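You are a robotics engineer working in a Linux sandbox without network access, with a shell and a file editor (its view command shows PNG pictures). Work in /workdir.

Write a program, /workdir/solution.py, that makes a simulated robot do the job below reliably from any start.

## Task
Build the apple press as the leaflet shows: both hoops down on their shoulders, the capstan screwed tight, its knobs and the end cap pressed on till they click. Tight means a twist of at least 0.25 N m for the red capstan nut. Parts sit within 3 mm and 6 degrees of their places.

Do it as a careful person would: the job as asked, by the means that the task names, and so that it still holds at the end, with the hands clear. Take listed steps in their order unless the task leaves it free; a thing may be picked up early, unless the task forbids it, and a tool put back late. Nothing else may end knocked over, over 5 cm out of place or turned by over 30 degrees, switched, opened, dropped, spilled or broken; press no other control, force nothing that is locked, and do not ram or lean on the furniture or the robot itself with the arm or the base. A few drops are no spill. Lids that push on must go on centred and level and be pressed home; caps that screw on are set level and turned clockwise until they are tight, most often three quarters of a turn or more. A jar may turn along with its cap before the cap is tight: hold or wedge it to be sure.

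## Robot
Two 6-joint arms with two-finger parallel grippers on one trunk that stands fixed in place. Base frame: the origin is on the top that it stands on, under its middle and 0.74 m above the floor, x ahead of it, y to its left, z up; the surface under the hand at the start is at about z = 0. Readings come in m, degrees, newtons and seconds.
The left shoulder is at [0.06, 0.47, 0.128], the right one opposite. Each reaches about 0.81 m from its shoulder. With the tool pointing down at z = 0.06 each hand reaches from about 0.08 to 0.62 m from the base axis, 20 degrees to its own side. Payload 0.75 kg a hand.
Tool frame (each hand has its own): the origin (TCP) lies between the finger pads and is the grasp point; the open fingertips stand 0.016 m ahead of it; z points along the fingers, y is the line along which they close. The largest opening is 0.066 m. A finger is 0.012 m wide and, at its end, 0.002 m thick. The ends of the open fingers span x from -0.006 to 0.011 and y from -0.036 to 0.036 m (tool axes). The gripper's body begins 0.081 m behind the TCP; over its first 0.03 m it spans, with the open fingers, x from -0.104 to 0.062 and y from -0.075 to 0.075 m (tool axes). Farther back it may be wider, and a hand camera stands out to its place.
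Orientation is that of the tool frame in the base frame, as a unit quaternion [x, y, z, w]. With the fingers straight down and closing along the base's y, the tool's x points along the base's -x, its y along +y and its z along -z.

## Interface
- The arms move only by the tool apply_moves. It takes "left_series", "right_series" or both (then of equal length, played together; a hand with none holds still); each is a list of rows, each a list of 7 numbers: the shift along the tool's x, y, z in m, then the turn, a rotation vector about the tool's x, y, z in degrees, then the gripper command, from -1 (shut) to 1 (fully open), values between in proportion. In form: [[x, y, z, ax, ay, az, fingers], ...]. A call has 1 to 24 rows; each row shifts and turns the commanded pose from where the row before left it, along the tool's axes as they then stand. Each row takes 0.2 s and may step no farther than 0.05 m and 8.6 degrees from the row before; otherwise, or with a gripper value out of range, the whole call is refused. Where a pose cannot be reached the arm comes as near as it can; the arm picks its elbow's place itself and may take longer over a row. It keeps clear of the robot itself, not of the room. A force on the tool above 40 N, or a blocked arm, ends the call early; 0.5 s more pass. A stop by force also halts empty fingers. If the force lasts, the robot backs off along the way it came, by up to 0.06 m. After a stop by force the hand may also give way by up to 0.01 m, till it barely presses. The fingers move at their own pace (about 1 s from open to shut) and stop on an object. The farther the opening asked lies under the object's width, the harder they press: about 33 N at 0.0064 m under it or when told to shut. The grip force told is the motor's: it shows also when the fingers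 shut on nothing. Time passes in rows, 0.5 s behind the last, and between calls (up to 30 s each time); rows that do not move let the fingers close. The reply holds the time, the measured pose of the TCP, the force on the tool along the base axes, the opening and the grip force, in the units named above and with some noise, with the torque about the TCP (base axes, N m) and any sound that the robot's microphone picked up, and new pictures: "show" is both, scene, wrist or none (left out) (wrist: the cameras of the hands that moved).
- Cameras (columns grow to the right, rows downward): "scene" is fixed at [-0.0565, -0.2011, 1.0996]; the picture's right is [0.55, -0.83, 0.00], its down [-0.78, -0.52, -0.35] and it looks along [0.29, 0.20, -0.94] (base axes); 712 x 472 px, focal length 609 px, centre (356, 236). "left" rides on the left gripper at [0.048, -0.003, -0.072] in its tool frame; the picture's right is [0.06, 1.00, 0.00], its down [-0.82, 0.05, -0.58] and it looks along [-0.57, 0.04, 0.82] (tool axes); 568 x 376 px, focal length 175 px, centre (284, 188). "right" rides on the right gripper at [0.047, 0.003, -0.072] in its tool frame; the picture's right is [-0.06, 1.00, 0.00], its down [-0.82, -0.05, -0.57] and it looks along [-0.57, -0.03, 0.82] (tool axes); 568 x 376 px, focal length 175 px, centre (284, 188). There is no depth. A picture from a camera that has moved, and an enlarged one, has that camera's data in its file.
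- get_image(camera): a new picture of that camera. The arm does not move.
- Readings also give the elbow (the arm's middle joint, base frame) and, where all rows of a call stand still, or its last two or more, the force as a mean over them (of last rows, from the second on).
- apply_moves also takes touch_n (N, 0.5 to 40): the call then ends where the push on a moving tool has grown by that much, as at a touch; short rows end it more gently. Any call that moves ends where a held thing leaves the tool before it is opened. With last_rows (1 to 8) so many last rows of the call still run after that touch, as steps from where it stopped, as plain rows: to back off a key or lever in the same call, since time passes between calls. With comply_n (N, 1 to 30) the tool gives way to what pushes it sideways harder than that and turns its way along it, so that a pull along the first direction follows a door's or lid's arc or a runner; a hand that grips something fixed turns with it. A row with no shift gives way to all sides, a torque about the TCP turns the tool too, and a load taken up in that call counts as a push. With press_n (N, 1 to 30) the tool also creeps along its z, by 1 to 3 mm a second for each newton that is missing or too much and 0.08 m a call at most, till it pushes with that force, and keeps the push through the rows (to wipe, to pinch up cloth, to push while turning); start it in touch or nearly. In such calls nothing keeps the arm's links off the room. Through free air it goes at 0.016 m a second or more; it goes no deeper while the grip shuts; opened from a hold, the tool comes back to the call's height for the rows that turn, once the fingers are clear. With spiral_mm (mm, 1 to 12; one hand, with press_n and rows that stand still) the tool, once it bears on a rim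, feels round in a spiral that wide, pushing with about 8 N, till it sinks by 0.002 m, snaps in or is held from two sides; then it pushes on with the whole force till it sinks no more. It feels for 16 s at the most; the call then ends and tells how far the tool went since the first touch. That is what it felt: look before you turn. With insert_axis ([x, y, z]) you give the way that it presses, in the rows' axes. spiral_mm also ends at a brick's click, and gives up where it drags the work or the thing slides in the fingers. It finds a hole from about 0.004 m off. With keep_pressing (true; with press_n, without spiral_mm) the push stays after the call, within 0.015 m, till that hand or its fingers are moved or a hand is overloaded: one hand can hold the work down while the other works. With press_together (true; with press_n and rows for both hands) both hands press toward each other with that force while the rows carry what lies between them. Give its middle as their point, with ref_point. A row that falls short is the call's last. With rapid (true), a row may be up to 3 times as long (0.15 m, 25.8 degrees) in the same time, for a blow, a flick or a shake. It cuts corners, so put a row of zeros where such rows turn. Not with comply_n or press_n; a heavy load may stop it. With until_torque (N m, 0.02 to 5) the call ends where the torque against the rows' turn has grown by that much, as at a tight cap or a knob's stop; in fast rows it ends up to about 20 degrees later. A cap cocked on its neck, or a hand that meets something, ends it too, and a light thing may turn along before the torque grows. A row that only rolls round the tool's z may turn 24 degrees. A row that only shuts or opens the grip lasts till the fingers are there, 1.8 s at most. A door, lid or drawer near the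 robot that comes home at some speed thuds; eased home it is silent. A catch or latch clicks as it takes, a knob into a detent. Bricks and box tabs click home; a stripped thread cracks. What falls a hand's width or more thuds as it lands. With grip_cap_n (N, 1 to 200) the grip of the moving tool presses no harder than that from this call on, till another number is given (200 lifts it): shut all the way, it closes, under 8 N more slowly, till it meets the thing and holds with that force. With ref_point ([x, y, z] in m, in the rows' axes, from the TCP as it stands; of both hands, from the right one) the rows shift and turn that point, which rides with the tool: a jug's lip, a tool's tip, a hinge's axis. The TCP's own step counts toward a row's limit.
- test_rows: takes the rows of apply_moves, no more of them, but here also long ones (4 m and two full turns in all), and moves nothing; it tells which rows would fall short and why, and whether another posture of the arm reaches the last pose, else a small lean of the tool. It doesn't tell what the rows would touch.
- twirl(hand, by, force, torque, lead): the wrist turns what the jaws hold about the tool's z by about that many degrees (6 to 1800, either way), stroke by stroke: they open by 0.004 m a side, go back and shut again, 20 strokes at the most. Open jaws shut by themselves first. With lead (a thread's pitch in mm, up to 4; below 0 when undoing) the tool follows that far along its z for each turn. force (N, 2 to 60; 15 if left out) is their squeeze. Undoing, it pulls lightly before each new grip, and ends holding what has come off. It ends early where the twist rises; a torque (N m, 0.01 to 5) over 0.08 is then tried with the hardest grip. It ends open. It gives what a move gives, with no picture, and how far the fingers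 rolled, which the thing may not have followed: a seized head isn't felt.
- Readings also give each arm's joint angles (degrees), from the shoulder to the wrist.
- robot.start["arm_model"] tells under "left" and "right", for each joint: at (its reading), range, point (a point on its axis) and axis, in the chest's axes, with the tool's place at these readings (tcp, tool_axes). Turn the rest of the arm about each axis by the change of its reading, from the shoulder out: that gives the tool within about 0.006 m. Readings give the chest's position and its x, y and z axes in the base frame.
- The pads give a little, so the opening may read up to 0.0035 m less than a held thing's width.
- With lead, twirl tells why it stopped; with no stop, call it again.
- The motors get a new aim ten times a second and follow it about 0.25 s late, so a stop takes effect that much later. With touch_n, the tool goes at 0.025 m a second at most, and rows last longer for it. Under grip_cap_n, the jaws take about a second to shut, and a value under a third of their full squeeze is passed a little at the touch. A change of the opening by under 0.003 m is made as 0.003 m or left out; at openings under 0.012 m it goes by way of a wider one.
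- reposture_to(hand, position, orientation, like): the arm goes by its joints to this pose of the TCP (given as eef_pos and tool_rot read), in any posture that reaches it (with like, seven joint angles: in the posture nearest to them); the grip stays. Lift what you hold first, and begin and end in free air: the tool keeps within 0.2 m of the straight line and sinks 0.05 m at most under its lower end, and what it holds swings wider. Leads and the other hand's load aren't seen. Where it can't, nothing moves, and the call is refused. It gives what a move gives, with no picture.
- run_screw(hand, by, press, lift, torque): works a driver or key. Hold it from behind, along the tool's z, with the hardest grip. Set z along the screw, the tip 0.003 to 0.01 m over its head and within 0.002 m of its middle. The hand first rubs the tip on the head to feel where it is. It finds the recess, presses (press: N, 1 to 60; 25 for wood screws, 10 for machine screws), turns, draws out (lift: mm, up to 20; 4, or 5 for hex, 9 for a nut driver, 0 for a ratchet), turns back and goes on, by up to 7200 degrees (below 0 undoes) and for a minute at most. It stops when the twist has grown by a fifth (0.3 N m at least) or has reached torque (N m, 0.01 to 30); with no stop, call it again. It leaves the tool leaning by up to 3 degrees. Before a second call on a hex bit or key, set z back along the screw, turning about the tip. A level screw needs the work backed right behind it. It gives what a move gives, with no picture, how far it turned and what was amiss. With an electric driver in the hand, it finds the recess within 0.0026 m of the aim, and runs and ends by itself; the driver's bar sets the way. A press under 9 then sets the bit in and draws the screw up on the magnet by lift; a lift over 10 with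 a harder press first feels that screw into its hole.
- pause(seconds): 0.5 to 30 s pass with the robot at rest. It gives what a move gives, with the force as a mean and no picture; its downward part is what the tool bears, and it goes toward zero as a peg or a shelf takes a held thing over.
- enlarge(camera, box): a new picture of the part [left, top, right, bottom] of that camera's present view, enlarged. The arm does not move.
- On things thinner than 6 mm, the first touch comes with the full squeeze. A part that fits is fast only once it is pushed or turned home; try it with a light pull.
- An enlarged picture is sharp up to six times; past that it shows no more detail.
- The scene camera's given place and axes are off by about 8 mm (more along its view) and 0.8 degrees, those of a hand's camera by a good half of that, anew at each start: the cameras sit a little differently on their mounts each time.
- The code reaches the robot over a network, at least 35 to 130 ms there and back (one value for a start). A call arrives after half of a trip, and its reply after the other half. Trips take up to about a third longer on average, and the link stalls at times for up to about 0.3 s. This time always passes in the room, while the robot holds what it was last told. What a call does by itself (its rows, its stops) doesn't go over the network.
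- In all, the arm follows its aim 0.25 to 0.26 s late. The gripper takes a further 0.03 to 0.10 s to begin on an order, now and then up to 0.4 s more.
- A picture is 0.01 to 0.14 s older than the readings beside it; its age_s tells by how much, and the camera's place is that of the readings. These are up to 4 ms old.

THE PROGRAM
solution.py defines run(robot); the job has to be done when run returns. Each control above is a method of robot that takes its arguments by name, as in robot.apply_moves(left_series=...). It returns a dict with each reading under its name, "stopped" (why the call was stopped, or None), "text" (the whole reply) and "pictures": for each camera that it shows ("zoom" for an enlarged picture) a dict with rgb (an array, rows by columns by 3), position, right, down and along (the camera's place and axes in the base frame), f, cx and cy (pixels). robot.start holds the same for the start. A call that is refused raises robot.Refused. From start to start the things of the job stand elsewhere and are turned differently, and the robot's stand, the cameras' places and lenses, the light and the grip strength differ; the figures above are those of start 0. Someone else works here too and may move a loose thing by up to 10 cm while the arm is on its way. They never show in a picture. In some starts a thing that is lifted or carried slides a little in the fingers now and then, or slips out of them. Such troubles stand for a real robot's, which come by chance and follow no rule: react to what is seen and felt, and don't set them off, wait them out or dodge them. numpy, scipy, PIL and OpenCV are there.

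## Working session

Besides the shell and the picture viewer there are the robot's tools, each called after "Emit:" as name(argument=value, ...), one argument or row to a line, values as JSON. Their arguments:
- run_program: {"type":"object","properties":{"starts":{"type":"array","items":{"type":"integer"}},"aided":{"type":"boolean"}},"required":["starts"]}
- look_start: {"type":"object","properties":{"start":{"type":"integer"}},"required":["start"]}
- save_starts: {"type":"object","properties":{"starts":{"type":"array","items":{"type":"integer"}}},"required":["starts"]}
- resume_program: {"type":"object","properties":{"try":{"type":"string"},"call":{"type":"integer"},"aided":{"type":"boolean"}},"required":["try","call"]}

Start 0 reads:
time: 0.0
left_eef_pos: [0.3557, 0.2187, 0.2286]
left_tool_rot: [0.003, 1.0, 0.006, -0.009]
left_ft_force: [0.5, -0.5, 0.4]
left_ft_torque: [-0.01, -0.07, -0.02]
left_opening: 0.0661
left_grip_force: 0.2
left_joint angles: [40.3, 6.4, 0.0, 82.0, 0.1, 92.9, 40.0]
left_elbow: [0.131, 0.41, 0.4199]
right_eef_pos: [0.2764, -0.0809, 0.2754]
right_tool_rot: [-0.004, 1.0, -0.009, -0.005]
right_ft_force: [0.8, -0.5, -0.2]
right_ft_torque: [-0.02, -0.02, -0.04]
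right_opening: 0.0661
right_grip_force: 0.1
right_joint angles: [60.9, 20.9, 0.0, 52.0, 0.1, 108.3, 60.4]
right_elbow: [0.1391, -0.3279, 0.3871]
chest position: [0.0001, 0.0001, 0.128]
chest axes: [[1.0, 0.0, 0.0], [0.0, 1.0, 0.0], [0.0, 0.0, 1.0]]
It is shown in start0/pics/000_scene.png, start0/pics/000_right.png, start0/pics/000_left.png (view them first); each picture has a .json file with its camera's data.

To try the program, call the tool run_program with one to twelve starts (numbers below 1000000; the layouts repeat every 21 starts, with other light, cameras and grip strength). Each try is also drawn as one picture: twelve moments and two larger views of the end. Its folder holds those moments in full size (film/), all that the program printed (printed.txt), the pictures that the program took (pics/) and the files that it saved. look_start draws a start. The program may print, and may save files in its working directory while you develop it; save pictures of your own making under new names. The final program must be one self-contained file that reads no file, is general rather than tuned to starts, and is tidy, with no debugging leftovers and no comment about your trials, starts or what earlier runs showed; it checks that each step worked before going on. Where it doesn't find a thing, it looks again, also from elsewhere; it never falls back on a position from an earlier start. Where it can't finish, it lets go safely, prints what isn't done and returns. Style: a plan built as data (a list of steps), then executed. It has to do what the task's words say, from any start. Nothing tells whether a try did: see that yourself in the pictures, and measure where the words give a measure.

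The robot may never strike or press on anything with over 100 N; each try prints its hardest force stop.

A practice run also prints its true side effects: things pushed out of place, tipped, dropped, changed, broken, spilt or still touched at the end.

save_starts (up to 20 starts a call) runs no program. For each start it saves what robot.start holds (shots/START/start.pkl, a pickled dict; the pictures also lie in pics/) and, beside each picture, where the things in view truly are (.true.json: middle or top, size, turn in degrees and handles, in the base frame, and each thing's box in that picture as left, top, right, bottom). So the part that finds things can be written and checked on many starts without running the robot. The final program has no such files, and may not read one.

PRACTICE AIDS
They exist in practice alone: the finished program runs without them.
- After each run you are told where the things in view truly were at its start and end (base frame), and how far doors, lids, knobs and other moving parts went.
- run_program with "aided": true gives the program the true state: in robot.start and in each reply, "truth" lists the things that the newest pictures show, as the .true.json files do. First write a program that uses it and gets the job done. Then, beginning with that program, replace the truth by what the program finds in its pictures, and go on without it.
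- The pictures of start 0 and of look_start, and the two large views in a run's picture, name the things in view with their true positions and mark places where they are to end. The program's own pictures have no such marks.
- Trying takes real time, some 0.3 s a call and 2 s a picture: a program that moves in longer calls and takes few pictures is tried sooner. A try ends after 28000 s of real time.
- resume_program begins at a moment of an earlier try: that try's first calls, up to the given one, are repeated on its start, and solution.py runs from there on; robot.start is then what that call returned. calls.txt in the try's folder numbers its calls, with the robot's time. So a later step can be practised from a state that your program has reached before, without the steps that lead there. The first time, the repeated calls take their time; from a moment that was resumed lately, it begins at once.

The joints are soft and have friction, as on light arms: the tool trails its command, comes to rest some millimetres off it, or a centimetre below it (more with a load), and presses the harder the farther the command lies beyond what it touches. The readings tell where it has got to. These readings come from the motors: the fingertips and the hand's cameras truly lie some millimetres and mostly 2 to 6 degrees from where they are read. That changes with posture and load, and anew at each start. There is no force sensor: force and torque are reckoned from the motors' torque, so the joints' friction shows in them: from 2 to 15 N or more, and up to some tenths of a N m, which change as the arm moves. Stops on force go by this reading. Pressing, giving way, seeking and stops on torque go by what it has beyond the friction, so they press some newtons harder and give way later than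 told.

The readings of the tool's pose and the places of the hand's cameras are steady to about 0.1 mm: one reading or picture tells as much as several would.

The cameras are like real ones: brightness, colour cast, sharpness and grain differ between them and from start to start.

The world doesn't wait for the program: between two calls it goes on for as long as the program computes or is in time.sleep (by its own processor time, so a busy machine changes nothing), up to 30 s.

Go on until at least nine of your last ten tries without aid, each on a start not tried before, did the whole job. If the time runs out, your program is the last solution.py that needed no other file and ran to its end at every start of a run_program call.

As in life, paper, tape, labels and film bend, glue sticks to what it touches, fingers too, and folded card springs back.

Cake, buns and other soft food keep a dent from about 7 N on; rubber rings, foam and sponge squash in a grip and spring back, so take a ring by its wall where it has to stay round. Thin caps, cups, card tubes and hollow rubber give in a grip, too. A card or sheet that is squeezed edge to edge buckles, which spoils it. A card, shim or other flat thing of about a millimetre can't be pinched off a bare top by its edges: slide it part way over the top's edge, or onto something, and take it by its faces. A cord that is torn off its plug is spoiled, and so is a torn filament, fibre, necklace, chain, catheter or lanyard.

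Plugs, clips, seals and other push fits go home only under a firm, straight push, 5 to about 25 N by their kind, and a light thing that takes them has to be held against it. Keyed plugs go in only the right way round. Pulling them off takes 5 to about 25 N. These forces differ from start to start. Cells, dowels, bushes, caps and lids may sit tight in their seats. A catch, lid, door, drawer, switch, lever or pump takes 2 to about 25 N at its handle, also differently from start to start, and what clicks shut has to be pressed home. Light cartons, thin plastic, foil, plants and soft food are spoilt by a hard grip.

```bash
cd /workdir; ls -laR . | head -50; cat start0/pics/*.json; nproc; free -g; python3 -c "import cv2, scipy, numpy; print(cv2.__version__, scipy.__version__, numpy.__version__)"
```

```text
.:
total 16
drwxr-xr-x  4 agent agent 4096 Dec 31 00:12 .
drwxr-xr-x 22 root  root  4096 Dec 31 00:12 ..
drwxr-xr-x  2 agent agent 4096 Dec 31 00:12 pics
drwxr-xr-x  3 agent agent 4096 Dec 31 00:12 start0

./pics:
total 8
drwxr-xr-x 2 agent agent 4096 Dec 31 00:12 .
drwxr-xr-x 4 agent agent 4096 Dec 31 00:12 ..

./start0:
total 12
drwxr-xr-x 3 agent agent 4096 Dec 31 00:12 .
drwxr-xr-x 4 agent agent 4096 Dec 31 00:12 ..
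drwxr-xr-x 2 agent agent 4096 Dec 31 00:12 pics

./start0/pics:
total 1164
drwxr-xr-x 2 agent agent   4096 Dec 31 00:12 .
drwxr-xr-x 3 agent agent   4096 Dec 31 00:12 ..
-rw-r--r-- 1 agent agent    197 Jan  1  1970 000_left.json
-rw-r--r-- 1 agent agent 324420 Jan  1  1970 000_left.png
-rw-r--r-- 1 agent agent    200 Jan  1  1970 000_right.json
-rw-r--r-- 1 agent agent 289953 Jan  1  1970 000_right.png
-rw-r--r-- 1 agent agent    198 Jan  1  1970 000_scene.json
-rw-r--r-- 1 agent agent 549442 Jan  1  1970 000_scene.png
{"position": [0.3091, 0.2156, 0.3012], "right": [-0.0545, 0.9984, 0.0156], "down": [0.826, 0.0363, 0.5625], "along": [0.5611, 0.0435, -0.8266], "f": 175.2, "cx": 284.0, "cy": 188.0, "age_s": 0.039}{"position": [0.2298, -0.0771, 0.3463], "right": [0.0522, 0.9985, -0.0177], "down": [0.8227, -0.033, 0.5675], "along": [0.5661, -0.0442, -0.8232], "f": 175.2, "cx": 284.0, "cy": 188.0, "age_s": 0.043}{"position": [-0.0565, -0.2011, 1.0996], "right": [0.5537, -0.8327, 0.0], "down": [-0.779, -0.518, -0.3533], "along": [0.2942, 0.1956, -0.9355], "f": 609.1, "cx": 356.0, "cy": 236.0, "age_s": 0.052}2
               total        used        free      shared  buff/cache   available
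Mem:               3           0           3           0           0           3
Swap:              0           0           0
4.12.0 1.16.1 2.3.5
```

View /workdir/start0/pics/000_scene.png

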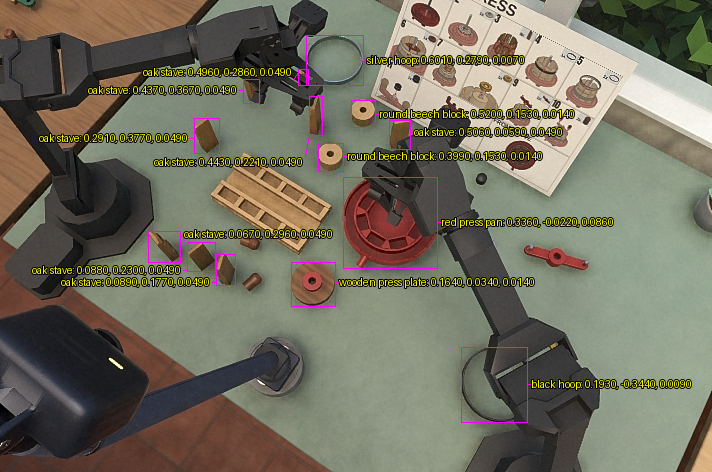

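View /workdir/start0/pics/000_right.png

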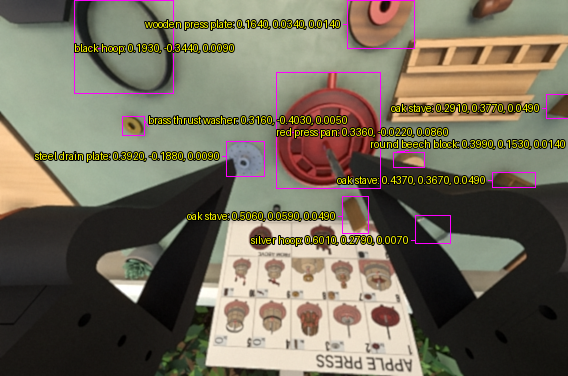

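View /workdir/start0/pics/000_left.png

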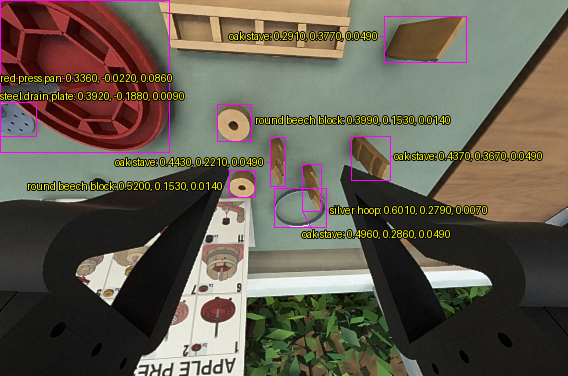

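Emit:
save_starts(
  starts=[0,1,2,3,4,5,6,7,8,9,10,11,12,13,14,15,16,17,18,19],
)

```text
shots/0: start.pkl, pics/000_scene.true.json, pics/000_right.true.json, pics/000_left.true.json
shots/1: start.pkl, pics/000_scene.true.json, pics/000_right.true.json, pics/000_left.true.json
shots/2: start.pkl, pics/000_scene.true.json, pics/000_right.true.json, pics/000_left.true.json
shots/3: start.pkl, pics/000_scene.true.json, pics/000_right.true.json, pics/000_left.true.json
shots/4: start.pkl, pics/000_scene.true.json, pics/000_right.true.json, pics/000_left.true.json
shots/5: start.pkl, pics/000_scene.true.json, pics/000_right.true.json, pics/000_left.true.json
shots/6: start.pkl, pics/000_scene.true.json, pics/000_right.true.json, pics/000_left.true.json
shots/7: start.pkl, pics/000_scene.true.json, pics/000_right.true.json, pics/000_left.true.json
shots/8: start.pkl, pics/000_scene.true.json, pics/000_right.true.json, pics/000_left.true.json
shots/9: start.pkl, pics/000_scene.true.json, pics/000_right.true.json, pics/000_left.true.json
shots/10: start.pkl, pics/000_scene.true.json, pics/000_right.true.json, pics/000_left.true.json
shots/11: start.pkl, pics/000_scene.true.json, pics/000_right.true.json, pics/000_left.true.json
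shots/12: start.pkl, pics/000_scene.true.json, pics/000_right.true.json, pics/000_left.true.json
shots/13: start.pkl, pics/000_scene.true.json, pics/000_right.true.json, pics/000_left.true.json
shots/14: start.pkl, pics/000_scene.true.json, pics/000_right.true.json, pics/000_left.true.json
shots/15: start.pkl, pics/000_scene.true.json, pics/000_right.true.json, pics/000_left.true.json
shots/16: start.pkl, pics/000_scene.true.json, pics/000_right.true.json, pics/000_left.true.json
shots/17: start.pkl, pics/000_scene.true.json, pics/000_right.true.json, pics/000_left.true.json
shots/18: start.pkl, pics/000_scene.true.json, pics/000_right.true.json, pics/000_left.true.json
shots/19: start.pkl, pics/000_scene.true.json, pics/000_right.true.json, pics/000_left.true.json
```

Emit:
look_start(
  start=1,
)

```text
time: 0.0
left_eef_pos: [0.347, 0.0604, 0.2267]
left_tool_rot: [0.005, 1.0, 0.01, -0.007]
left_ft_force: [0.8, -1.1, 0.8]
left_ft_torque: [0.05, 0.05, -0.03]
left_opening: 0.0659
left_grip_force: 0.1
left_joint angles: [55.0, 33.7, 0.0, 40.4, 0.0, 107.2, 54.4]
left_elbow: [0.1839, 0.293, 0.3439]
right_eef_pos: [0.2993, -0.1875, 0.2886]
right_tool_rot: [-0.003, 1.0, -0.007, -0.006]
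right_ft_force: [-0.6, 0.1, -0.3]
right_ft_torque: [-0.03, 0.02, 0.0]
right_opening: 0.0659
right_grip_force: 0.1
right_joint angles: [49.7, 4.1, 0.0, 73.3, 0.0, 103.6, 49.4]
right_elbow: [0.112, -0.4081, 0.4231]
chest position: [0.0001, -0.0, 0.1282]
chest axes: [[1.0, 0.0, 0.0], [0.0, 1.0, 0.0], [0.0, 0.0, 1.0]]
pictures: runs/002_start1/pics/000_scene.png, runs/002_start1/pics/000_right.png, runs/002_start1/pics/000_left.png
```

```bash
cd /workdir; ls -R shots/0 runs; cat shots/0/pics/000_scene.true.json; echo; cat shots/0/pics/000_right.true.json; echo; python3 -c "
import pickle
s=pickle.load(open('shots/0/start.pkl','rb'))
for k,v in s.items():
    if k=='pictures':
        for c,p in v.items(): print(c,{a:(b if a!='rgb' else b.shape) for a,b in p.items()})
    else: print(k,repr(v))
"
```

```text
runs:
002_start1

runs/002_start1:
pics

runs/002_start1/pics:
000_left.json
000_left.png
000_right.json
000_right.png
000_scene.json
000_scene.png

shots/0:
pics
start.pkl

shots/0/pics:
000_left.json
000_left.png
000_left.true.json
000_right.json
000_right.png
000_right.true.json
000_scene.json
000_scene.png
000_scene.true.json
{"time_s": 0.0, "things": [{"name": "red press pan", "centre": [0.336, -0.022, 0.086], "size": [0.184, 0.205, 0.172], "yaw": -89.0, "tilt": 0, "foot_top_z": [0.0, 0.172], "box": [343, 177, 437, 268]}, {"name": "oak stave", "centre": [0.291, 0.377, 0.049], "size": [0.032, 0.019, 0.097], "yaw": -13.0, "tilt": 0, "foot_top_z": [0.0, 0.097], "box": [194, 118, 219, 153]}, {"name": "oak stave", "centre": [0.496, 0.286, 0.049], "size": [0.032, 0.019, 0.097], "yaw": 32.0, "tilt": 0, "foot_top_z": [0.0, 0.097], "box": [298, 69, 308, 85]}, {"name": "oak stave", "centre": [0.088, 0.23, 0.049], "size": [0.032, 0.019, 0.097], "yaw": -15.0, "tilt": 0, "foot_top_z":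 [0.0, 0.097], "box": [187, 242, 215, 271]}, {"name": "oak stave", "centre": [0.067, 0.296, 0.049], "size": [0.032, 0.019, 0.097], "yaw": -106.0, "tilt": 0, "foot_top_z": [0.0, 0.097], "box": [148, 231, 180, 262]}, {"name": "oak stave", "centre": [0.506, 0.059, 0.049], "size": [0.032, 0.019, 0.097], "yaw": -46.0, "tilt": 0, "foot_top_z": [0.0, 0.097], "box": [389, 120, 410, 149]}, {"name": "oak stave", "centre": [0.443, 0.221, 0.049], "size": [0.032, 0.019, 0.097], "yaw": 20.0, "tilt": 0, "foot_top_z": [0.0, 0.097], "box": [309, 96, 322, 135]}, {"name": "oak stave", "centre": [0.437, 0.367, 0.049], "size": [0.032, 0.019, 0.097], "yaw": -173.0, "tilt": 0, "foot_top_z": [0.0, 0.097], "box": [243, 79, 259, 103]}, {"name": "oak stave", "centre": [0.089, 0.177, 0.049], "size": [0.032, 0.019, 0.097], "yaw": 21.0, "tilt": 0, "foot_top_z": [0.0, 0.097], "box": [216, 254, 235, 285]}, {"name": "steel drain plate", "centre": [0.392, -0.188, 0.009], "size": [0.082, 0.082, 0.018], "yaw": -73.0, "tilt": 0, "foot_top_z": [0.0, 0.018]}, {"name": "black hoop", "centre": [0.193, -0.344, 0.009], "size": [0.13, 0.13, 0.018], "yaw": -8.0, "tilt": 0, "foot_top_z": [0.0, 0.018], "box": [461, 347, 527, 422]}, {"name": "silver hoop", "centre": [0.601, 0.279, 0.007], "size": [0.122, 0.122, 0.013], "yaw": 1.0, "tilt": 0, "foot_top_z": [0.0, 0.013], "box": [306, 35, 363, 85]}, {"name": "wooden press plate", "centre": [0.164, 0.034, 0.014], "size": [0.081, 0.079, 0.028], "yaw": -90.0, "tilt": 0, "foot_top_z": [0.0, 0.028], "box": [291, 262, 335, 306]}, {"name": "round beech block", "centre": [0.399, 0.153, 0.014], "size": [0.048, 0.048, 0.028], "yaw": -130.0, "tilt": 0, "foot_top_z": [0.0, 0.028], "box": [318, 143, 343, 171]}, {"name": "round beech block", "centre": [0.52, 0.153, 0.014], "size": [0.048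, 0.048, 0.028], "yaw": 174.0, "tilt": 0, "foot_top_z": [0.0, 0.028], "box": [351, 100, 375, 127]}, {"name": "brass thrust washer", "centre": [0.316, -0.403, 0.005], "size": [0.034, 0.032, 0.009], "yaw": -103.0, "tilt": 0, "foot_top_z": [0.0, 0.009]}]}
{"time_s": 0.0, "things": [{"name": "red press pan", "centre": [0.336, -0.022, 0.086], "size": [0.184, 0.205, 0.172], "yaw": -89.0, "tilt": 0, "foot_top_z": [0.0, 0.172], "box": [276, 72, 380, 188]}, {"name": "oak stave", "centre": [0.291, 0.377, 0.049], "size": [0.032, 0.019, 0.097], "yaw": -13.0, "tilt": 0, "foot_top_z": [0.0, 0.097], "box": [546, 94, 568, 118]}, {"name": "oak stave", "centre": [0.496, 0.286, 0.049], "size": [0.032, 0.019, 0.097], "yaw": 32.0, "tilt": 0, "foot_top_z": [0.0, 0.097]}, {"name": "oak stave", "centre": [0.088, 0.23, 0.049], "size": [0.032, 0.019, 0.097], "yaw": -15.0, "tilt": 0, "foot_top_z": [0.0, 0.097]}, {"name": "oak stave", "centre": [0.067, 0.296, 0.049], "size": [0.032, 0.019, 0.097], "yaw": -106.0, "tilt": 0, "foot_top_z": [0.0, 0.097]}, {"name": "oak stave", "centre": [0.506, 0.059, 0.049], "size": [0.032, 0.019, 0.097], "yaw": -46.0, "tilt": 0, "foot_top_z": [0.0, 0.097], "box": [342, 196, 368, 233]}, {"name": "oak stave", "centre": [0.443, 0.221, 0.049], "size": [0.032, 0.019, 0.097], "yaw": 20.0, "tilt": 0, "foot_top_z": [0.0, 0.097]}, {"name": "oak stave", "centre": [0.437, 0.367, 0.049], "size": [0.032, 0.019, 0.097], "yaw": -173.0, "tilt": 0, "foot_top_z": [0.0, 0.097], "box": [492, 172, 535, 187]}, {"name": "oak stave", "centre": [0.089, 0.177, 0.049], "size": [0.032, 0.019, 0.097], "yaw": 21.0, "tilt": 0, "foot_top_z": [0.0, 0.097]}, {"name": "steel drain plate", "centre": [0.392, -0.188, 0.009], "size": [0.082, 0.082, 0.018], "yaw": -73.0, "tilt": 0, "foot_top_z": [0.0, 0.018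], "box": [226, 141, 264, 176]}, {"name": "black hoop", "centre": [0.193, -0.344, 0.009], "size": [0.13, 0.13, 0.018], "yaw": -8.0, "tilt": 0, "foot_top_z": [0.0, 0.018], "box": [74, 0, 173, 93]}, {"name": "silver hoop", "centre": [0.601, 0.279, 0.007], "size": [0.122, 0.122, 0.013], "yaw": 1.0, "tilt": 0, "foot_top_z": [0.0, 0.013], "box": [415, 215, 450, 243]}, {"name": "wooden press plate", "centre": [0.164, 0.034, 0.014], "size": [0.081, 0.079, 0.028], "yaw": -90.0, "tilt": 0, "foot_top_z": [0.0, 0.028], "box": [347, 0, 414, 48]}, {"name": "round beech block", "centre": [0.399, 0.153, 0.014], "size": [0.048, 0.048, 0.028], "yaw": -130.0, "tilt": 0, "foot_top_z": [0.0, 0.028], "box": [393, 152, 424, 167]}, {"name": "round beech block", "centre": [0.52, 0.153, 0.014], "size": [0.048, 0.048, 0.028], "yaw": 174.0, "tilt": 0, "foot_top_z": [0.0, 0.028]}, {"name": "brass thrust washer", "centre": [0.316, -0.403, 0.005], "size": [0.034, 0.032, 0.009], "yaw": -103.0, "tilt": 0, "foot_top_z": [0.0, 0.009], "box": [122, 116, 144, 135]}]}
stopped None
text 'time: 0.0\nleft_eef_pos: [0.3557, 0.2187, 0.2286]\nleft_tool_rot: [0.003, 1.0, 0.006, -0.009]\nleft_ft_force: [0.5, -0.5, 0.4]\nleft_ft_torque: [-0.01, -0.07, -0.02]\nleft_opening: 0.0661\nleft_grip_force: 0.2\nleft_joint angles: [40.3, 6.4, 0.0, 82.0, 0.1, 92.9, 40.0]\nleft_elbow: [0.131, 0.41, 0.4199]\nright_eef_pos: [0.2764, -0.0809, 0.2754]\nright_tool_rot: [-0.004, 1.0, -0.009, -0.005]\nright_ft_force: [0.8, -0.5, -0.2]\nright_ft_torque: [-0.02, -0.02, -0.04]\nright_opening: 0.0661\nright_grip_force: 0.1\nright_joint angles: [60.9, 20.9, 0.0, 52.0, 0.1, 108.3, 60.4]\nright_elbow: [0.1391, -0.3279, 0.3871]\nchest position: [0.0001, 0.0001, 0.128]\nchest axes: [[1.0, 0.0, 0.0], [0.0, 1.0, 0.0], [0.0, 0.0, 1.0]]'
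time 0.0
left_eef_pos [0.3557, 0.2187, 0.2286]
left_tool_rot [0.003, 1.0, 0.006, -0.009]
left_ft_force [0.5, -0.5, 0.4]
left_ft_torque [-0.01, -0.07, -0.02]
left_opening 0.0661
left_grip_force 0.2
left_joint angles [40.3, 6.4, 0.0, 82.0, 0.1, 92.9, 40.0]
left_elbow [0.131, 0.41, 0.4199]
right_eef_pos [0.2764, -0.0809, 0.2754]
right_tool_rot [-0.004, 1.0, -0.009, -0.005]
right_ft_force [0.8, -0.5, -0.2]
right_ft_torque [-0.02, -0.02, -0.04]
right_opening 0.0661
right_grip_force 0.1
right_joint angles [60.9, 20.9, 0.0, 52.0, 0.1, 108.3, 60.4]
right_elbow [0.1391, -0.3279, 0.3871]
chest position [0.0001, 0.0001, 0.128]
chest axes [[1.0, 0.0, 0.0], [0.0, 1.0, 0.0], [0.0, 0.0, 1.0]]
scene {'position': array([-0.0565, -0.2011,  1.0996]), 'right': array([ 0.5537, -0.8327,  0.    ]), 'down': array([-0.779 , -0.518 , -0.3533]), 'along': array([ 0.2942,  0.1956, -0.9355]), 'f': 609.1, 'cx': 356.0, 'cy': 236.0, 'age_s': 0.052, 'rgb': (472, 712, 3)}
right {'position': array([ 0.2298, -0.0771,  0.3463]), 'right': array([ 0.0522,  0.9985, -0.0177]), 'down': array([ 0.8227, -0.033 ,  0.5675]), 'along': array([ 0.5661, -0.0442, -0.8232]), 'f': 175.2, 'cx': 284.0, 'cy': 188.0, 'age_s': 0.043, 'rgb': (376, 568, 3)}
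left {'position': array([0.3091, 0.2156, 0.3012]), 'right': array([-0.0545,  0.9984,  0.0156]), 'down': array([0.826 , 0.0363, 0.5625]), 'along': array([ 0.5611,  0.0435, -0.8266]), 'f': 175.2, 'cx': 284.0, 'cy': 188.0, 'age_s': 0.039, 'rgb': (376, 568, 3)}
arm_model {'left': {'at': [40.31, 6.37, 0.0, 81.97, 0.09, 92.94, 39.98], 'range': [[-175.0, 175.0], [-104.0, 70.0], [0.0, 0.0], [2.0, 178.0], [-175.0, 175.0], [-105.0, 126.0], [-175.0, 175.0]], 'point': [[0.06, 0.47, -0.048], [0.06, 0.47, 0.0], [0.06, 0.47, 0.0], [0.1305, 0.4102, 0.2916], [0.283, 0.2809, 0.2974], [0.3592, 0.2162, 0.3003], [0.3573, 0.2176, 0.1956]], 'axis': [[0.0, 0.0, -1.0], [0.6469, 0.7626, 0.0], [0.0, 0.0, 0.0], [0.6469, 0.7626, 0.0], [-0.7623, 0.6466, -0.029], [0.6469, 0.7626, -0.0016], [0.018, -0.0131, 0.9998]], 'slides': [False, False, False, False, False, False, False], 'tcp': [0.3557, 0.2188, 0.1006], 'tool_axes': [[-0.9998, 0.0049, 0.0173], [0.0051, 0.9999, 0.013], [-0.0172, 0.0131, -0.9998]]}, 'right': {'at': [60.88, 20.94, 0.0, 52.0, 0.07, 108.32, 60.41], 'range': [[-175.0, 175.0], [-104.0, 70.0], [0.0, 0.0], [2.0, 178.0], [-175.0, 175.0], [-105.0, 126.0], [-175.0, 175.0]], 'point': [[0.06, -0.47, -0.048], [0.06, -0.47, 0.0], [0.06, -0.47, 0.0], [0.1392, -0.3277, 0.2589], [0.2323, -0.1607, 0.3176], [0.2788, -0.0772, 0.3469], [0.2776, -0.0792, 0.2422]], 'axis': [[0.0, 0.0, 1.0], [-0.8736, 0.4866, 0.0], [0.0, 0.0, 0.0], [-0.8736, 0.4866, 0.0], [0.4652, 0.8352, 0.2934], [-0.8738, 0.4863, 0.0012], [-0.0117, -0.0187, -0.9998]], 'slides': [False, False, False, False, False, False, False], 'tcp': [0.2765, -0.0809, 0.1473], 'tool_axes': [[-0.9999, -0.0076, 0.0111], [-0.0078, 0.9998, -0.0186], [-0.0109, -0.0187, -0.9998]]}}
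```

View /workdir/runs/002_start1/pics/000_scene.png

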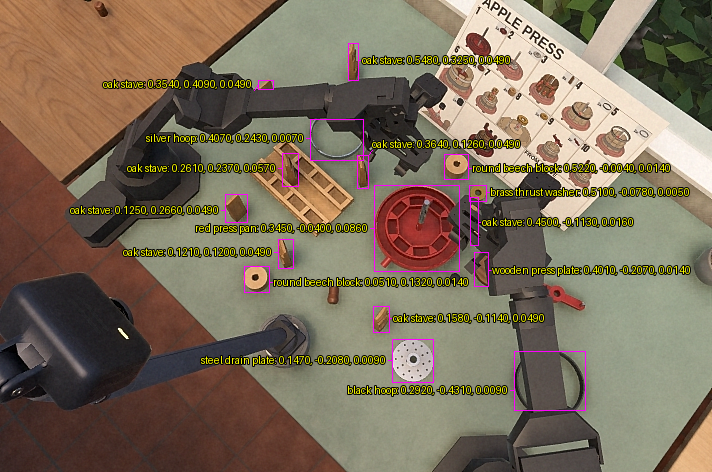

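```bash
cd /workdir; python3 - <<'E'
import json,glob
for s in range(20):
    seen={}
    for c in ['scene','left','right']:
        for t in json.load(open(f'shots/{s}/pics/000_{c}.true.json'))['things']:
            seen[(t['name'],tuple(t['centre']))]=t
    print('---',s)
    for k,t in sorted(seen.items()):
        if 'stave' in k[0] and t['tilt']==0 and t['centre'][2]==0.049: continue
        print('  ',t['name'],t['centre'],t['size'],t['yaw'],t['tilt'],t['foot_top_z'],{a:b for a,b in t.items() if a not in('name','centre','size','yaw','tilt','foot_top_z','box')} or '') if (s<3 or 'stave' in k[0] or 'pan' in k[0] or t['tilt']!=0) else None
E
python3 - <<'E'
from PIL import Image
import numpy as np,pickle
ims=[pickle.load(open(f'/workdir/shots/{s}/start.pkl','rb'))['scene']['rgb'] for s in range(20)]
for k in range(0,20,6):
    g=ims[k:k+6]
    while len(g)<6: g.append(np.zeros_like(ims[0]))
    Image.fromarray(np.vstack([np.hstack(g[i:i+2]) for i in (0,2,4)])).save(f'/workdir/pics/ov{k}.png')
E
```

```text
--- 0
   black hoop [0.193, -0.344, 0.009] [0.13, 0.13, 0.018] -8.0 0 [0.0, 0.018] 
   brass thrust washer [0.316, -0.403, 0.005] [0.034, 0.032, 0.009] -103.0 0 [0.0, 0.009] 
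   red press pan [0.336, -0.022, 0.086] [0.184, 0.205, 0.172] -89.0 0 [0.0, 0.172] 
   round beech block [0.399, 0.153, 0.014] [0.048, 0.048, 0.028] -130.0 0 [0.0, 0.028] 
   round beech block [0.52, 0.153, 0.014] [0.048, 0.048, 0.028] 174.0 0 [0.0, 0.028] 
   silver hoop [0.601, 0.279, 0.007] [0.122, 0.122, 0.013] 1.0 0 [0.0, 0.013] 
   steel drain plate [0.392, -0.188, 0.009] [0.082, 0.082, 0.018] -73.0 0 [0.0, 0.018] 
   wooden press plate [0.164, 0.034, 0.014] [0.081, 0.079, 0.028] -90.0 0 [0.0, 0.028] 
--- 1
   black hoop [0.292, -0.431, 0.009] [0.13, 0.13, 0.018] -42.0 0 [0.0, 0.018] 
   brass thrust washer [0.51, -0.078, 0.005] [0.034, 0.032, 0.009] -17.0 0 [0.0, 0.009] 
   oak stave [0.261, 0.237, 0.057] [0.032, 0.019, 0.097] -122.0 0 [0.008, 0.105] 
   oak stave [0.45, -0.113, 0.016] [0.032, 0.019, 0.097] 159.0 90 [0.0, 0.032] 
   red press pan [0.345, -0.04, 0.086] [0.184, 0.205, 0.172] -90.0 0 [0.0, 0.172] 
   round beech block [0.051, 0.132, 0.014] [0.048, 0.048, 0.028] -35.0 0 [0.0, 0.028] 
   round beech block [0.522, -0.004, 0.014] [0.048, 0.048, 0.028] -178.0 0 [0.0, 0.028] 
   silver hoop [0.407, 0.243, 0.007] [0.122, 0.122, 0.013] -97.0 0 [0.0, 0.013] 
   steel drain plate [0.147, -0.208, 0.009] [0.082, 0.082, 0.018] 159.0 0 [0.0, 0.018] 
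   wooden press plate [0.401, -0.207, 0.014] [0.081, 0.079, 0.028] -87.0 0 [0.0, 0.028] 
--- 2
   black hoop [0.307, -0.354, 0.009] [0.13, 0.13, 0.018] -143.0 0 [0.0, 0.018] 
   brass thrust washer [0.333, -0.073, 0.005] [0.034, 0.032, 0.009] -32.0 0 [0.0, 0.009] 
   red capstan nut [0.491, -0.287, 0.016] [0.122, 0.03, 0.032] 73.0 0 [0.0, 0.032] 
   red press pan [0.345, 0.06, 0.086] [0.184, 0.205, 0.172] -90.0 0 [0.0, 0.172] 
   round beech block [0.141, 0.177, 0.014] [0.048, 0.048, 0.028] 33.0 0 [0.0, 0.028] 
   round beech block [0.517, 0.002, 0.014] [0.048, 0.048, 0.028] -174.0 0 [0.0, 0.028] 
   silver hoop [0.46, 0.279, 0.007] [0.122, 0.122, 0.013] 83.0 0 [0.0, 0.013] 
   steel drain plate [0.217, -0.116, 0.009] [0.082, 0.082, 0.018] -72.0 0 [0.0, 0.018] 
   wooden press plate [0.375, -0.191, 0.014] [0.081, 0.079, 0.028] 109.0 0 [0.0, 0.028] 
--- 3
   red press pan [0.353, 0.02, 0.086] [0.184, 0.205, 0.172] -87.0 0 [0.0, 0.172] 
--- 4
   red press pan [0.345, 0.01, 0.086] [0.184, 0.205, 0.172] -90.0 0 [0.0, 0.172] 
--- 5
   oak stave [0.219, 0.27, 0.057] [0.032, 0.019, 0.097] -90.0 0 [0.008, 0.105] 
   red press pan [0.351, 0.061, 0.086] [0.184, 0.205, 0.172] -91.0 0 [0.0, 0.172] 
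--- 6
   oak stave [0.153, 0.254, 0.057] [0.032, 0.019, 0.097] -72.0 0 [0.008, 0.105] 
   red press pan [0.245, -0.04, 0.086] [0.184, 0.205, 0.172] -90.0 0 [0.0, 0.172] 
--- 7
   red press pan [0.357, -0.041, 0.086] [0.184, 0.205, 0.172] -91.0 0 [0.0, 0.172] 
--- 8
   oak stave [0.291, 0.17, 0.057] [0.032, 0.019, 0.097] -90.0 0 [0.008, 0.105] 
   red press pan [0.354, -0.038, 0.086] [0.184, 0.205, 0.172] -87.0 0 [0.0, 0.172] 
--- 9
   red press pan [0.346, 0.075, 0.086] [0.184, 0.205, 0.172] -88.0 0 [0.0, 0.172] 
--- 10
   oak stave [0.242, 0.423, 0.057] [0.032, 0.019, 0.097] -79.0 0 [0.008, 0.105] 
   red press pan [0.406, 0.067, 0.086] [0.184, 0.205, 0.172] -99.0 0 [0.0, 0.172] 
--- 11
   red press pan [0.345, 0.01, 0.086] [0.184, 0.205, 0.172] -90.0 0 [0.0, 0.172] 
--- 12
   red press pan [0.326, -0.038, 0.086] [0.184, 0.205, 0.172] -89.0 0 [0.0, 0.172] 
--- 13
   red press pan [0.368, 0.047, 0.086] [0.184, 0.205, 0.172] -95.0 0 [0.0, 0.172] 
--- 14
   red press pan [0.332, 0.082, 0.086] [0.184, 0.205, 0.172] -90.0 0 [0.0, 0.172] 
--- 15
   red press pan [0.345, 0.06, 0.086] [0.184, 0.205, 0.172] -90.0 0 [0.0, 0.172] 
--- 16
   oak stave [0.219, 0.17, 0.057] [0.032, 0.019, 0.097] -90.0 0 [0.008, 0.105] 
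   red press pan [0.345, 0.01, 0.086] [0.184, 0.205, 0.172] -90.0 0 [0.0, 0.172] 
--- 17
   red press pan [0.334, -0.037, 0.086] [0.184, 0.205, 0.172] -94.0 0 [0.0, 0.172] 
--- 18
   red press pan [0.347, -0.057, 0.086] [0.184, 0.205, 0.172] -89.0 0 [0.0, 0.172] 
--- 19
   red press pan [0.342, -0.041, 0.086] [0.184, 0.205, 0.172] -90.0 0 [0.0, 0.172] Traceback (most recent call last):
  File "<stdin>", line 3, in <module>
KeyError: 'scene'
```

View /workdir/pics/ov0.png

```text
The path /workdir/pics/ov0.png does not exist. Please provide a valid path.
```

```bash
cd /workdir; python3 - <<'E'
from PIL import Image
import numpy as np,pickle
ims=[pickle.load(open(f'/workdir/shots/{s}/start.pkl','rb'))['pictures']['scene']['rgb'] for s in range(20)]
for k in range(0,20,6):
    g=ims[k:k+6]
    while len(g)<6: g.append(np.zeros_like(ims[0]))
    Image.fromarray(np.vstack([np.hstack(g[i:i+2]) for i in (0,2,4)])).save(f'/workdir/pics/ov{k}.png')
E
cat > solution.py <<'E'
import numpy as np
from PIL import Image
def run(robot):
    print(robot.start.keys())
    print([a for a in dir(robot) if not a.startswith('_')])
    r=robot.enlarge(camera='scene', box=[420,0,680,235])
    print(r['text']); print({k:(v if k!='rgb' else v.shape) for k,v in r['pictures']['zoom'].items()})
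    for box in ([440,10,560,90],[520,30,660,130],[420,50,540,130],[500,90,640,190],[420,90,560,190],[370,180,470,280],[240,130,370,240]):
        r=robot.enlarge(camera='scene', box=box)
        print({k:(v if k!='rgb' else v.shape) for k,v in r['pictures']['zoom'].items()}, r.get('time'))
    print(r.keys())
    print(r.get('truth'))
E
```

```text
(no output)
```

View /workdir/pics/ov0.png

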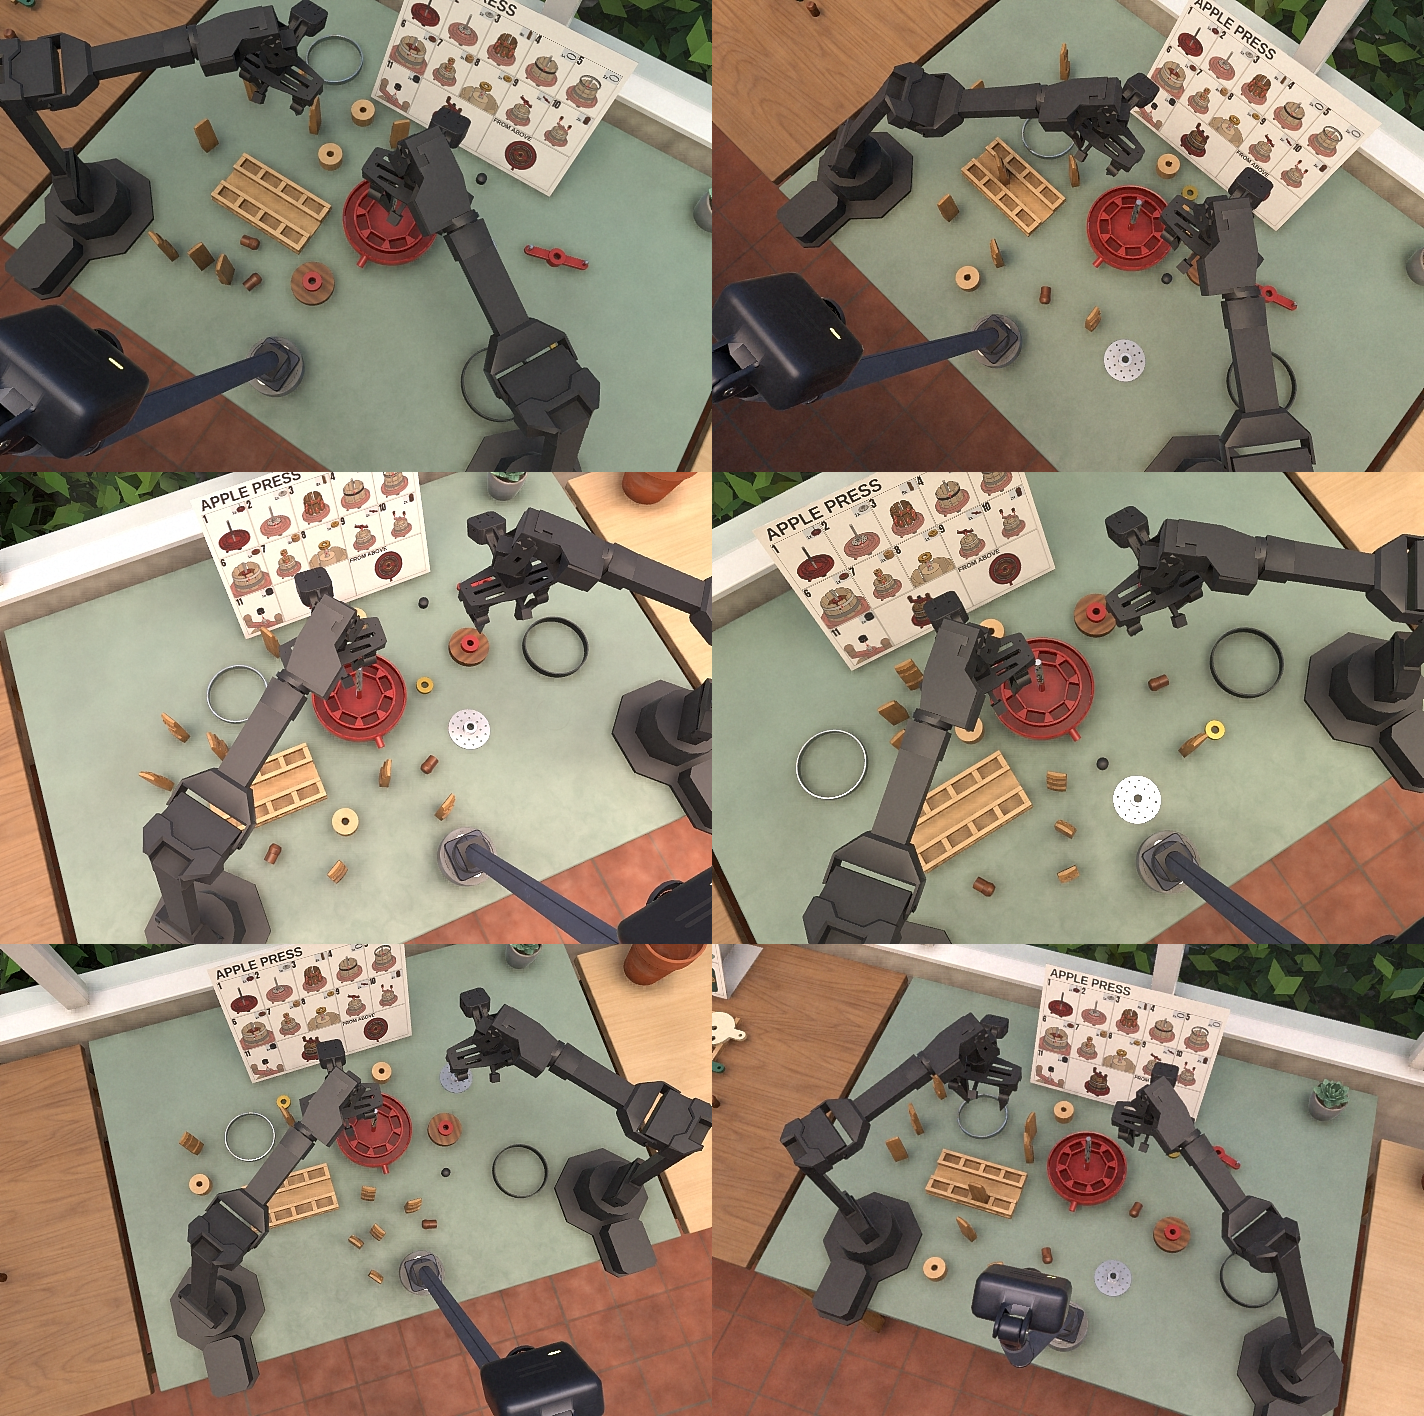

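Emit:
run_program(
  starts=[1],
  aided=true,
)

```text
start 1: the program ran to its end; ended at 1 s after 8 calls; force stops 0; side effects: none; picture: runs/003_start1/film.png
truly, at the start (base frame, m): red press pan middle [0.345, -0.04, 0.086], turned -90.0 degrees; oak stave middle [0.548, 0.325, 0.049], turned -148.0 degrees; oak stave middle [0.364, 0.126, 0.049], turned -125.0 degrees; oak stave middle [0.121, 0.12, 0.049], turned 62.0 degrees; oak stave middle [0.45, -0.113, 0.016], turned 159.0 degrees; oak stave middle [0.354, 0.409, 0.049], turned -1.0 degrees; oak stave middle [0.261, 0.237, 0.057], turned -122.0 degrees; oak stave middle [0.158, -0.114, 0.049], turned -174.0 degrees; oak stave middle [0.125, 0.266, 0.049], turned 2.0 degrees; steel drain plate middle [0.147, -0.208, 0.009], turned 159.0 degrees; black hoop middle [0.292, -0.431, 0.009], turned -42.0 degrees; silver hoop middle [0.407, 0.243, 0.007], turned -97.0 degrees; wooden press plate middle [0.401, -0.207, 0.014], turned -87.0 degrees; round beech block middle [0.051, 0.132, 0.014], turned -35.0 degrees; round beech block middle [0.522, -0.004, 0.014], turned -178.0 degrees; brass thrust washer middle [0.51, -0.078, 0.005], turned -17.0 degrees
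truly, at the end (base frame, m): red press pan middle [0.345, -0.04, 0.086], turned -90.0 degrees; oak stave middle [0.548, 0.325, 0.049], turned -148.0 degrees; oak stave middle [0.364, 0.126, 0.049], turned -125.0 degrees; oak stave middle [0.121, 0.12, 0.049], turned 62.0 degrees; oak stave middle [0.45, -0.113, 0.016], turned 159.0 degrees; oak stave middle [0.354, 0.409, 0.049], turned -1.0 degrees; oak stave middle [0.261, 0.237, 0.057], turned -122.0 degrees; oak stave middle [0.158, -0.114, 0.049], turned -174.0 degrees; oak stave middle [0.125, 0.266, 0.049], turned 2.0 degrees; steel drain plate middle [0.147, -0.208, 0.009], turned 159.0 degrees; black hoop middle [0.292, -0.431, 0.009], turned -42.0 degrees; silver hoop middle [0.407, 0.243, 0.007], turned -97.0 degrees; wooden press plate middle [0.401, -0.207, 0.014], turned -87.0 degrees; round beech block middle [0.051, 0.132, 0.014], turned -35.0 degrees; round beech block middle [0.522, -0.004, 0.014], turned -178.0 degrees; brass thrust washer middle [0.51, -0.078, 0.005], turned -17.0 degrees
 0.2176, -0.948 ]), 'f': 2402.5, 'cx': 574.8, 'cy': 454.8, 'age_s': 0.069, 'rgb': (472, 712, 3)} None
dict_keys(['stopped', 'text', '4.29 times; it has an f, cx and cy of its own', 'truth', 'pictures'])
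[{'name': 'red press pan', 'centre': [0.345, -0.04, 0.086], 'size': [0.184, 0.205, 0.172], 'yaw': -90.0, 'tilt': 0, 'foot_top_z': [0.0, 0.172]}, {'name': 'oak stave', 'centre': [0.548, 0.325, 0.049], 'size': [0.032, 0.019, 0.097], 'yaw': -148.0, 'tilt': 0, 'foot_top_z': [0.0, 0.097]}, {'name': 'oak stave', 'centre': [0.364, 0.126, 0.049], 'size': [0.032, 0.019, 0.097], 'yaw': -125.0, 'tilt': 0, 'foot_top_z': [0.0, 0.097]}, {'name': 'oak stave', 'centre': [0.121, 0.12, 0.049], 'size': [0.032, 0.019, 0.097], 'yaw': 62.0, 'tilt': 0, 'foot_top_z': [0.0, 0.097]}, {'name': 'oak stave', 'centre': [0.45, -0.113, 0.016], 'size': [0.032, 0.019, 0.097], 'yaw': 159.0, 'tilt': 90, 'foot_top_z': [0.0, 0.032]}, {'name': 'oak stave', 'centre': [0.354, 0.409, 0.049], 'size': [0.032, 0.019, 0.097], 'yaw': -1.0, 'tilt': 0, 'foot_top_z': [0.0, 0.097]}, {'name': 'oak stave', 'centre': [0.261, 0.237, 0.057], 'size': [0.032, 0.019, 0.097], 'yaw': -122.0, 'tilt': 0, 'foot_top_z': [0.008, 0.105]}, {'name': 'oak stave', 'centre': [0.158, -0.114, 0.049], 'size': [0.032, 0.019, 0.097], 'yaw': -174.0, 'tilt': 0, 'foot_top_z': [0.0, 0.097]}, {'name': 'oak stave', 'centre': [0.125, 0.266, 0.049], 'size': [0.032, 0.019, 0.097], 'yaw': 2.0, 'tilt': 0, 'foot_top_z': [0.0, 0.097]}, {'name': 'steel drain plate', 'centre': [0.147, -0.208, 0.009], 'size': [0.082, 0.082, 0.018], 'yaw': 159.0, 'tilt': 0, 'foot_top_z': [0.0, 0.018]}, {'name': 'black hoop', 'centre': [0.292, -0.431, 0.009], 'size': [0.13, 0.13, 0.018], 'yaw': -42.0, 'tilt': 0, 'foot_top_z': [0.0, 0.018]}, {'name': 'silver hoop', 'centre': [0.407, 0.243, 0.007], 'size': [0.122, 0.122, 0.013], 'yaw': -97.0, 'tilt': 0, 'foot_top_z': [0.0, 0.013]}, {'name': 'wooden press plate', 'centre': [0.401, -0.207, 0.014], 'size': [0.081, 0.079, 0.028], 'yaw':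 -87.0, 'tilt': 0, 'foot_top_z': [0.0, 0.028]}, {'name': 'round beech block', 'centre': [0.051, 0.132, 0.014], 'size': [0.048, 0.048, 0.028], 'yaw': -35.0, 'tilt': 0, 'foot_top_z': [0.0, 0.028]}, {'name': 'round beech block', 'centre': [0.522, -0.004, 0.014], 'size': [0.048, 0.048, 0.028], 'yaw': -178.0, 'tilt': 0, 'foot_top_z': [0.0, 0.028]}, {'name': 'brass thrust washer', 'centre': [0.51, -0.078, 0.005], 'size': [0.034, 0.032, 0.009], 'yaw': -17.0, 'tilt': 0, 'foot_top_z': [0.0, 0.009]}]
```

```bash
cd /workdir; ls runs/003_start1 runs/003_start1/pics; cat runs/003_start1/calls.txt; cut -c1-600 runs/003_start1/printed.txt | head -20
```

```text
runs/003_start1:
calls.txt
film
film.png
pics
printed.txt
solution.py

runs/003_start1/pics:
000_left.json
000_left.png
000_right.json
000_right.png
000_scene.json
000_scene.png
001_zoom.json
001_zoom.png
002_zoom.json
002_zoom.png
003_zoom.json
003_zoom.png
004_zoom.json
004_zoom.png
005_zoom.json
005_zoom.png
006_zoom.json
006_zoom.png
007_zoom.json
007_zoom.png
008_zoom.json
008_zoom.png
1 0.1 s enlarge
2 0.2 s enlarge
3 0.3 s enlarge
4 0.5 s enlarge
5 0.6 s enlarge
6 0.7 s enlarge
7 0.8 s enlarge
8 1.1 s enlarge
dict_keys(['stopped', 'text', 'time', 'left_eef_pos', 'left_tool_rot', 'left_ft_force', 'left_ft_torque', 'left_opening', 'left_grip_force', 'left_joint angles', 'left_elbow', 'right_eef_pos', 'right_tool_rot', 'right_ft_force', 'right_ft_torque', 'right_opening', 'right_grip_force', 'right_joint angles', 'right_elbow', 'chest position', 'chest axes', 'truth', 'pictures', 'arm_model'])
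['Refused', 'start']
2.01 times; it has an f, cx and cy of its own
{'position': array([-0.0142, -0.1994,  1.1152]), 'right': array([ 0.6838, -0.7296,  0.    ]), 'down': array([-0.6917, -0.6483, -0.3182]), 'along': array([ 0.2322,  0.2176, -0.948 ]), 'f': 1124.6, 'cx': -3.0, 'cy': 474.0, 'age_s': 0.083, 'rgb': (472, 712, 3)}
{'position': array([-0.0142, -0.1994,  1.1152]), 'right': array([ 0.6838, -0.7296,  0.    ]), 'down': array([-0.6917, -0.6483, -0.3182]), 'along': array([ 0.2322,  0.2176, -0.948 ]), 'f': 3303.4, 'cx': -493.6, 'cy': 1333.4, 'age_s': 0.07, 'rgb': (472, 712, 3)} None
{'position': array([-0.0142, -0.1994,  1.1152]), 'right': array([ 0.6838, -0.7296,  0.    ]), 'down': array([-0.6917, -0.6483, -0.3182]), 'along': array([ 0.2322,  0.2176, -0.948 ]), 'f': 2642.7, 'cx': -748.5, 'cy': 972.3, 'age_s': 0.091, 'rgb': (472, 712, 3)} None
{'position': array([-0.0142, -0.1994,  1.1152]), 'right': array([ 0.6838, -0.7296,  0.    ]), 'down': array([-0.6917, -0.6483, -0.3182]), 'along': array([ 0.2322,  0.2176, -0.948 ]), 'f': 3303.4, 'cx': -375.6, 'cy': 1097.4, 'age_s': 0.098, 'rgb': (472, 712, 3)} None
{'position': array([-0.0142, -0.1994,  1.1152]), 'right': array([ 0.6838, -0.7296,  0.    ]), 'down': array([-0.6917, -0.6483, -0.3182]), 'along': array([ 0.2322,  0.2176, -0.948 ]), 'f': 2642.7, 'cx': -654.1, 'cy': 689.1, 'age_s': 0.095, 'rgb': (472, 712, 3)} None
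{'position': array([-0.0142, -0.1994,  1.1152]), 'right': array([ 0.6838, -0.7296,  0.    ]), 'down': array([-0.6917, -0.6483, -0.3182]), 'along': array([ 0.2322,  0.2176, -0.948 ]), 'f': 2642.7, 'cx': -276.5, 'cy': 689.1, 'age_s': 0.092, 'rgb': (472, 712, 3)} None
{'position': array([-0.0142, -0.1994,  1.1152]), 'right': array([ 0.6838, -0.7296,  0.    ]), 'down': array([-0.6917, -0.6483, -0.3182]), 'along': array([ 0.2322,  0.2176, -0.948 ]), 'f': 2642.7, 'cx': 53.9, 'cy': 264.3, 'age_s': 0.078, 'rgb': (472, 712, 3)} None
{'position': array([-0.0142, -0.1994,  1.1152]), 'right': array([ 0.6838, -0.7296,  0.    ]), 'down': array([-0.6917, -0.6483, -0.3182]), 'along': array([ 0.2322,  0.2176, -0.948 ]), 'f': 2402.5, 'cx': 574.8, 'cy': 454.8, 'age_s': 0.069, 'rgb': (472, 712, 3)} None
dict_keys(['stopped', 'text', '4.29 times; it has an f, cx and cy of its own', 'truth', 'pictures'])
[{'name': 'red press pan', 'centre': [0.345, -0.04, 0.086], 'size': [0.184, 0.205, 0.172], 'yaw': -90.0, 'tilt': 0, 'foot_top_z': [0.0, 0.172]}, {'name': 'oak stave', 'centre': [0.548, 0.325, 0.049], 'size': [0.032, 0.019, 0.097], 'yaw': -148.0, 'tilt': 0, 'foot_top_z': [0.0, 0.097]}, {'name': 'oak stave', 'centre': [0.364, 0.126, 0.049], 'size': [0.032, 0.019, 0.097], 'yaw': -125.0, 'tilt': 0, 'foot_top_z': [0.0, 0.097]}, {'name': 'oak stave', 'centre': [0.121, 0.12, 0.049], 'size': [0.032, 0.019, 0.097], 'yaw': 62.0, 'tilt': 0, 'foot_top_z': [0.0, 0.097]}, {'name': 'oak stave', 'centre': [0.
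```

View /workdir/runs/003_start1/pics/001_zoom.png

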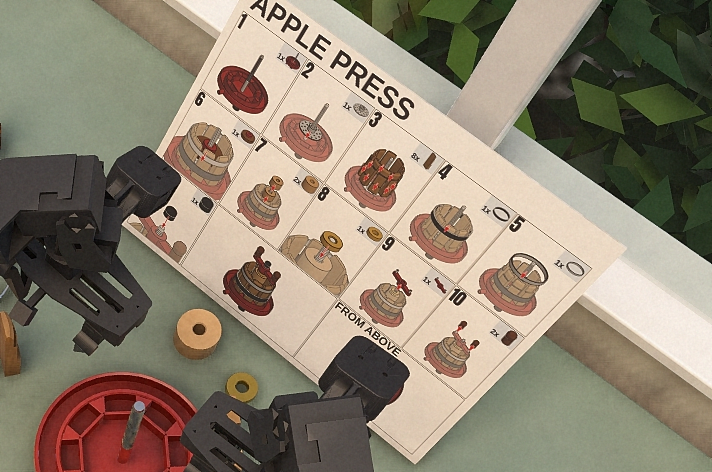

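```bash
cd /workdir; cat > mont.py <<'E'
import sys
from PIL import Image
import numpy as np
out=sys.argv[1]; cols=int(sys.argv[2]); fs=sys.argv[3:]
ims=[Image.open(f).convert('RGB') for f in fs]
w=max(i.width for i in ims); h=max(i.height for i in ims)
rows=(len(ims)+cols-1)//cols
M=Image.new('RGB',(w*cols,h*rows))
for k,i in enumerate(ims): M.paste(i,((k%cols)*w,(k//cols)*h))
M.save(out)
E
python3 mont.py pics/m.png 2 runs/003_start1/pics/00[2-7]_zoom.png
```

```text
(no output)
```

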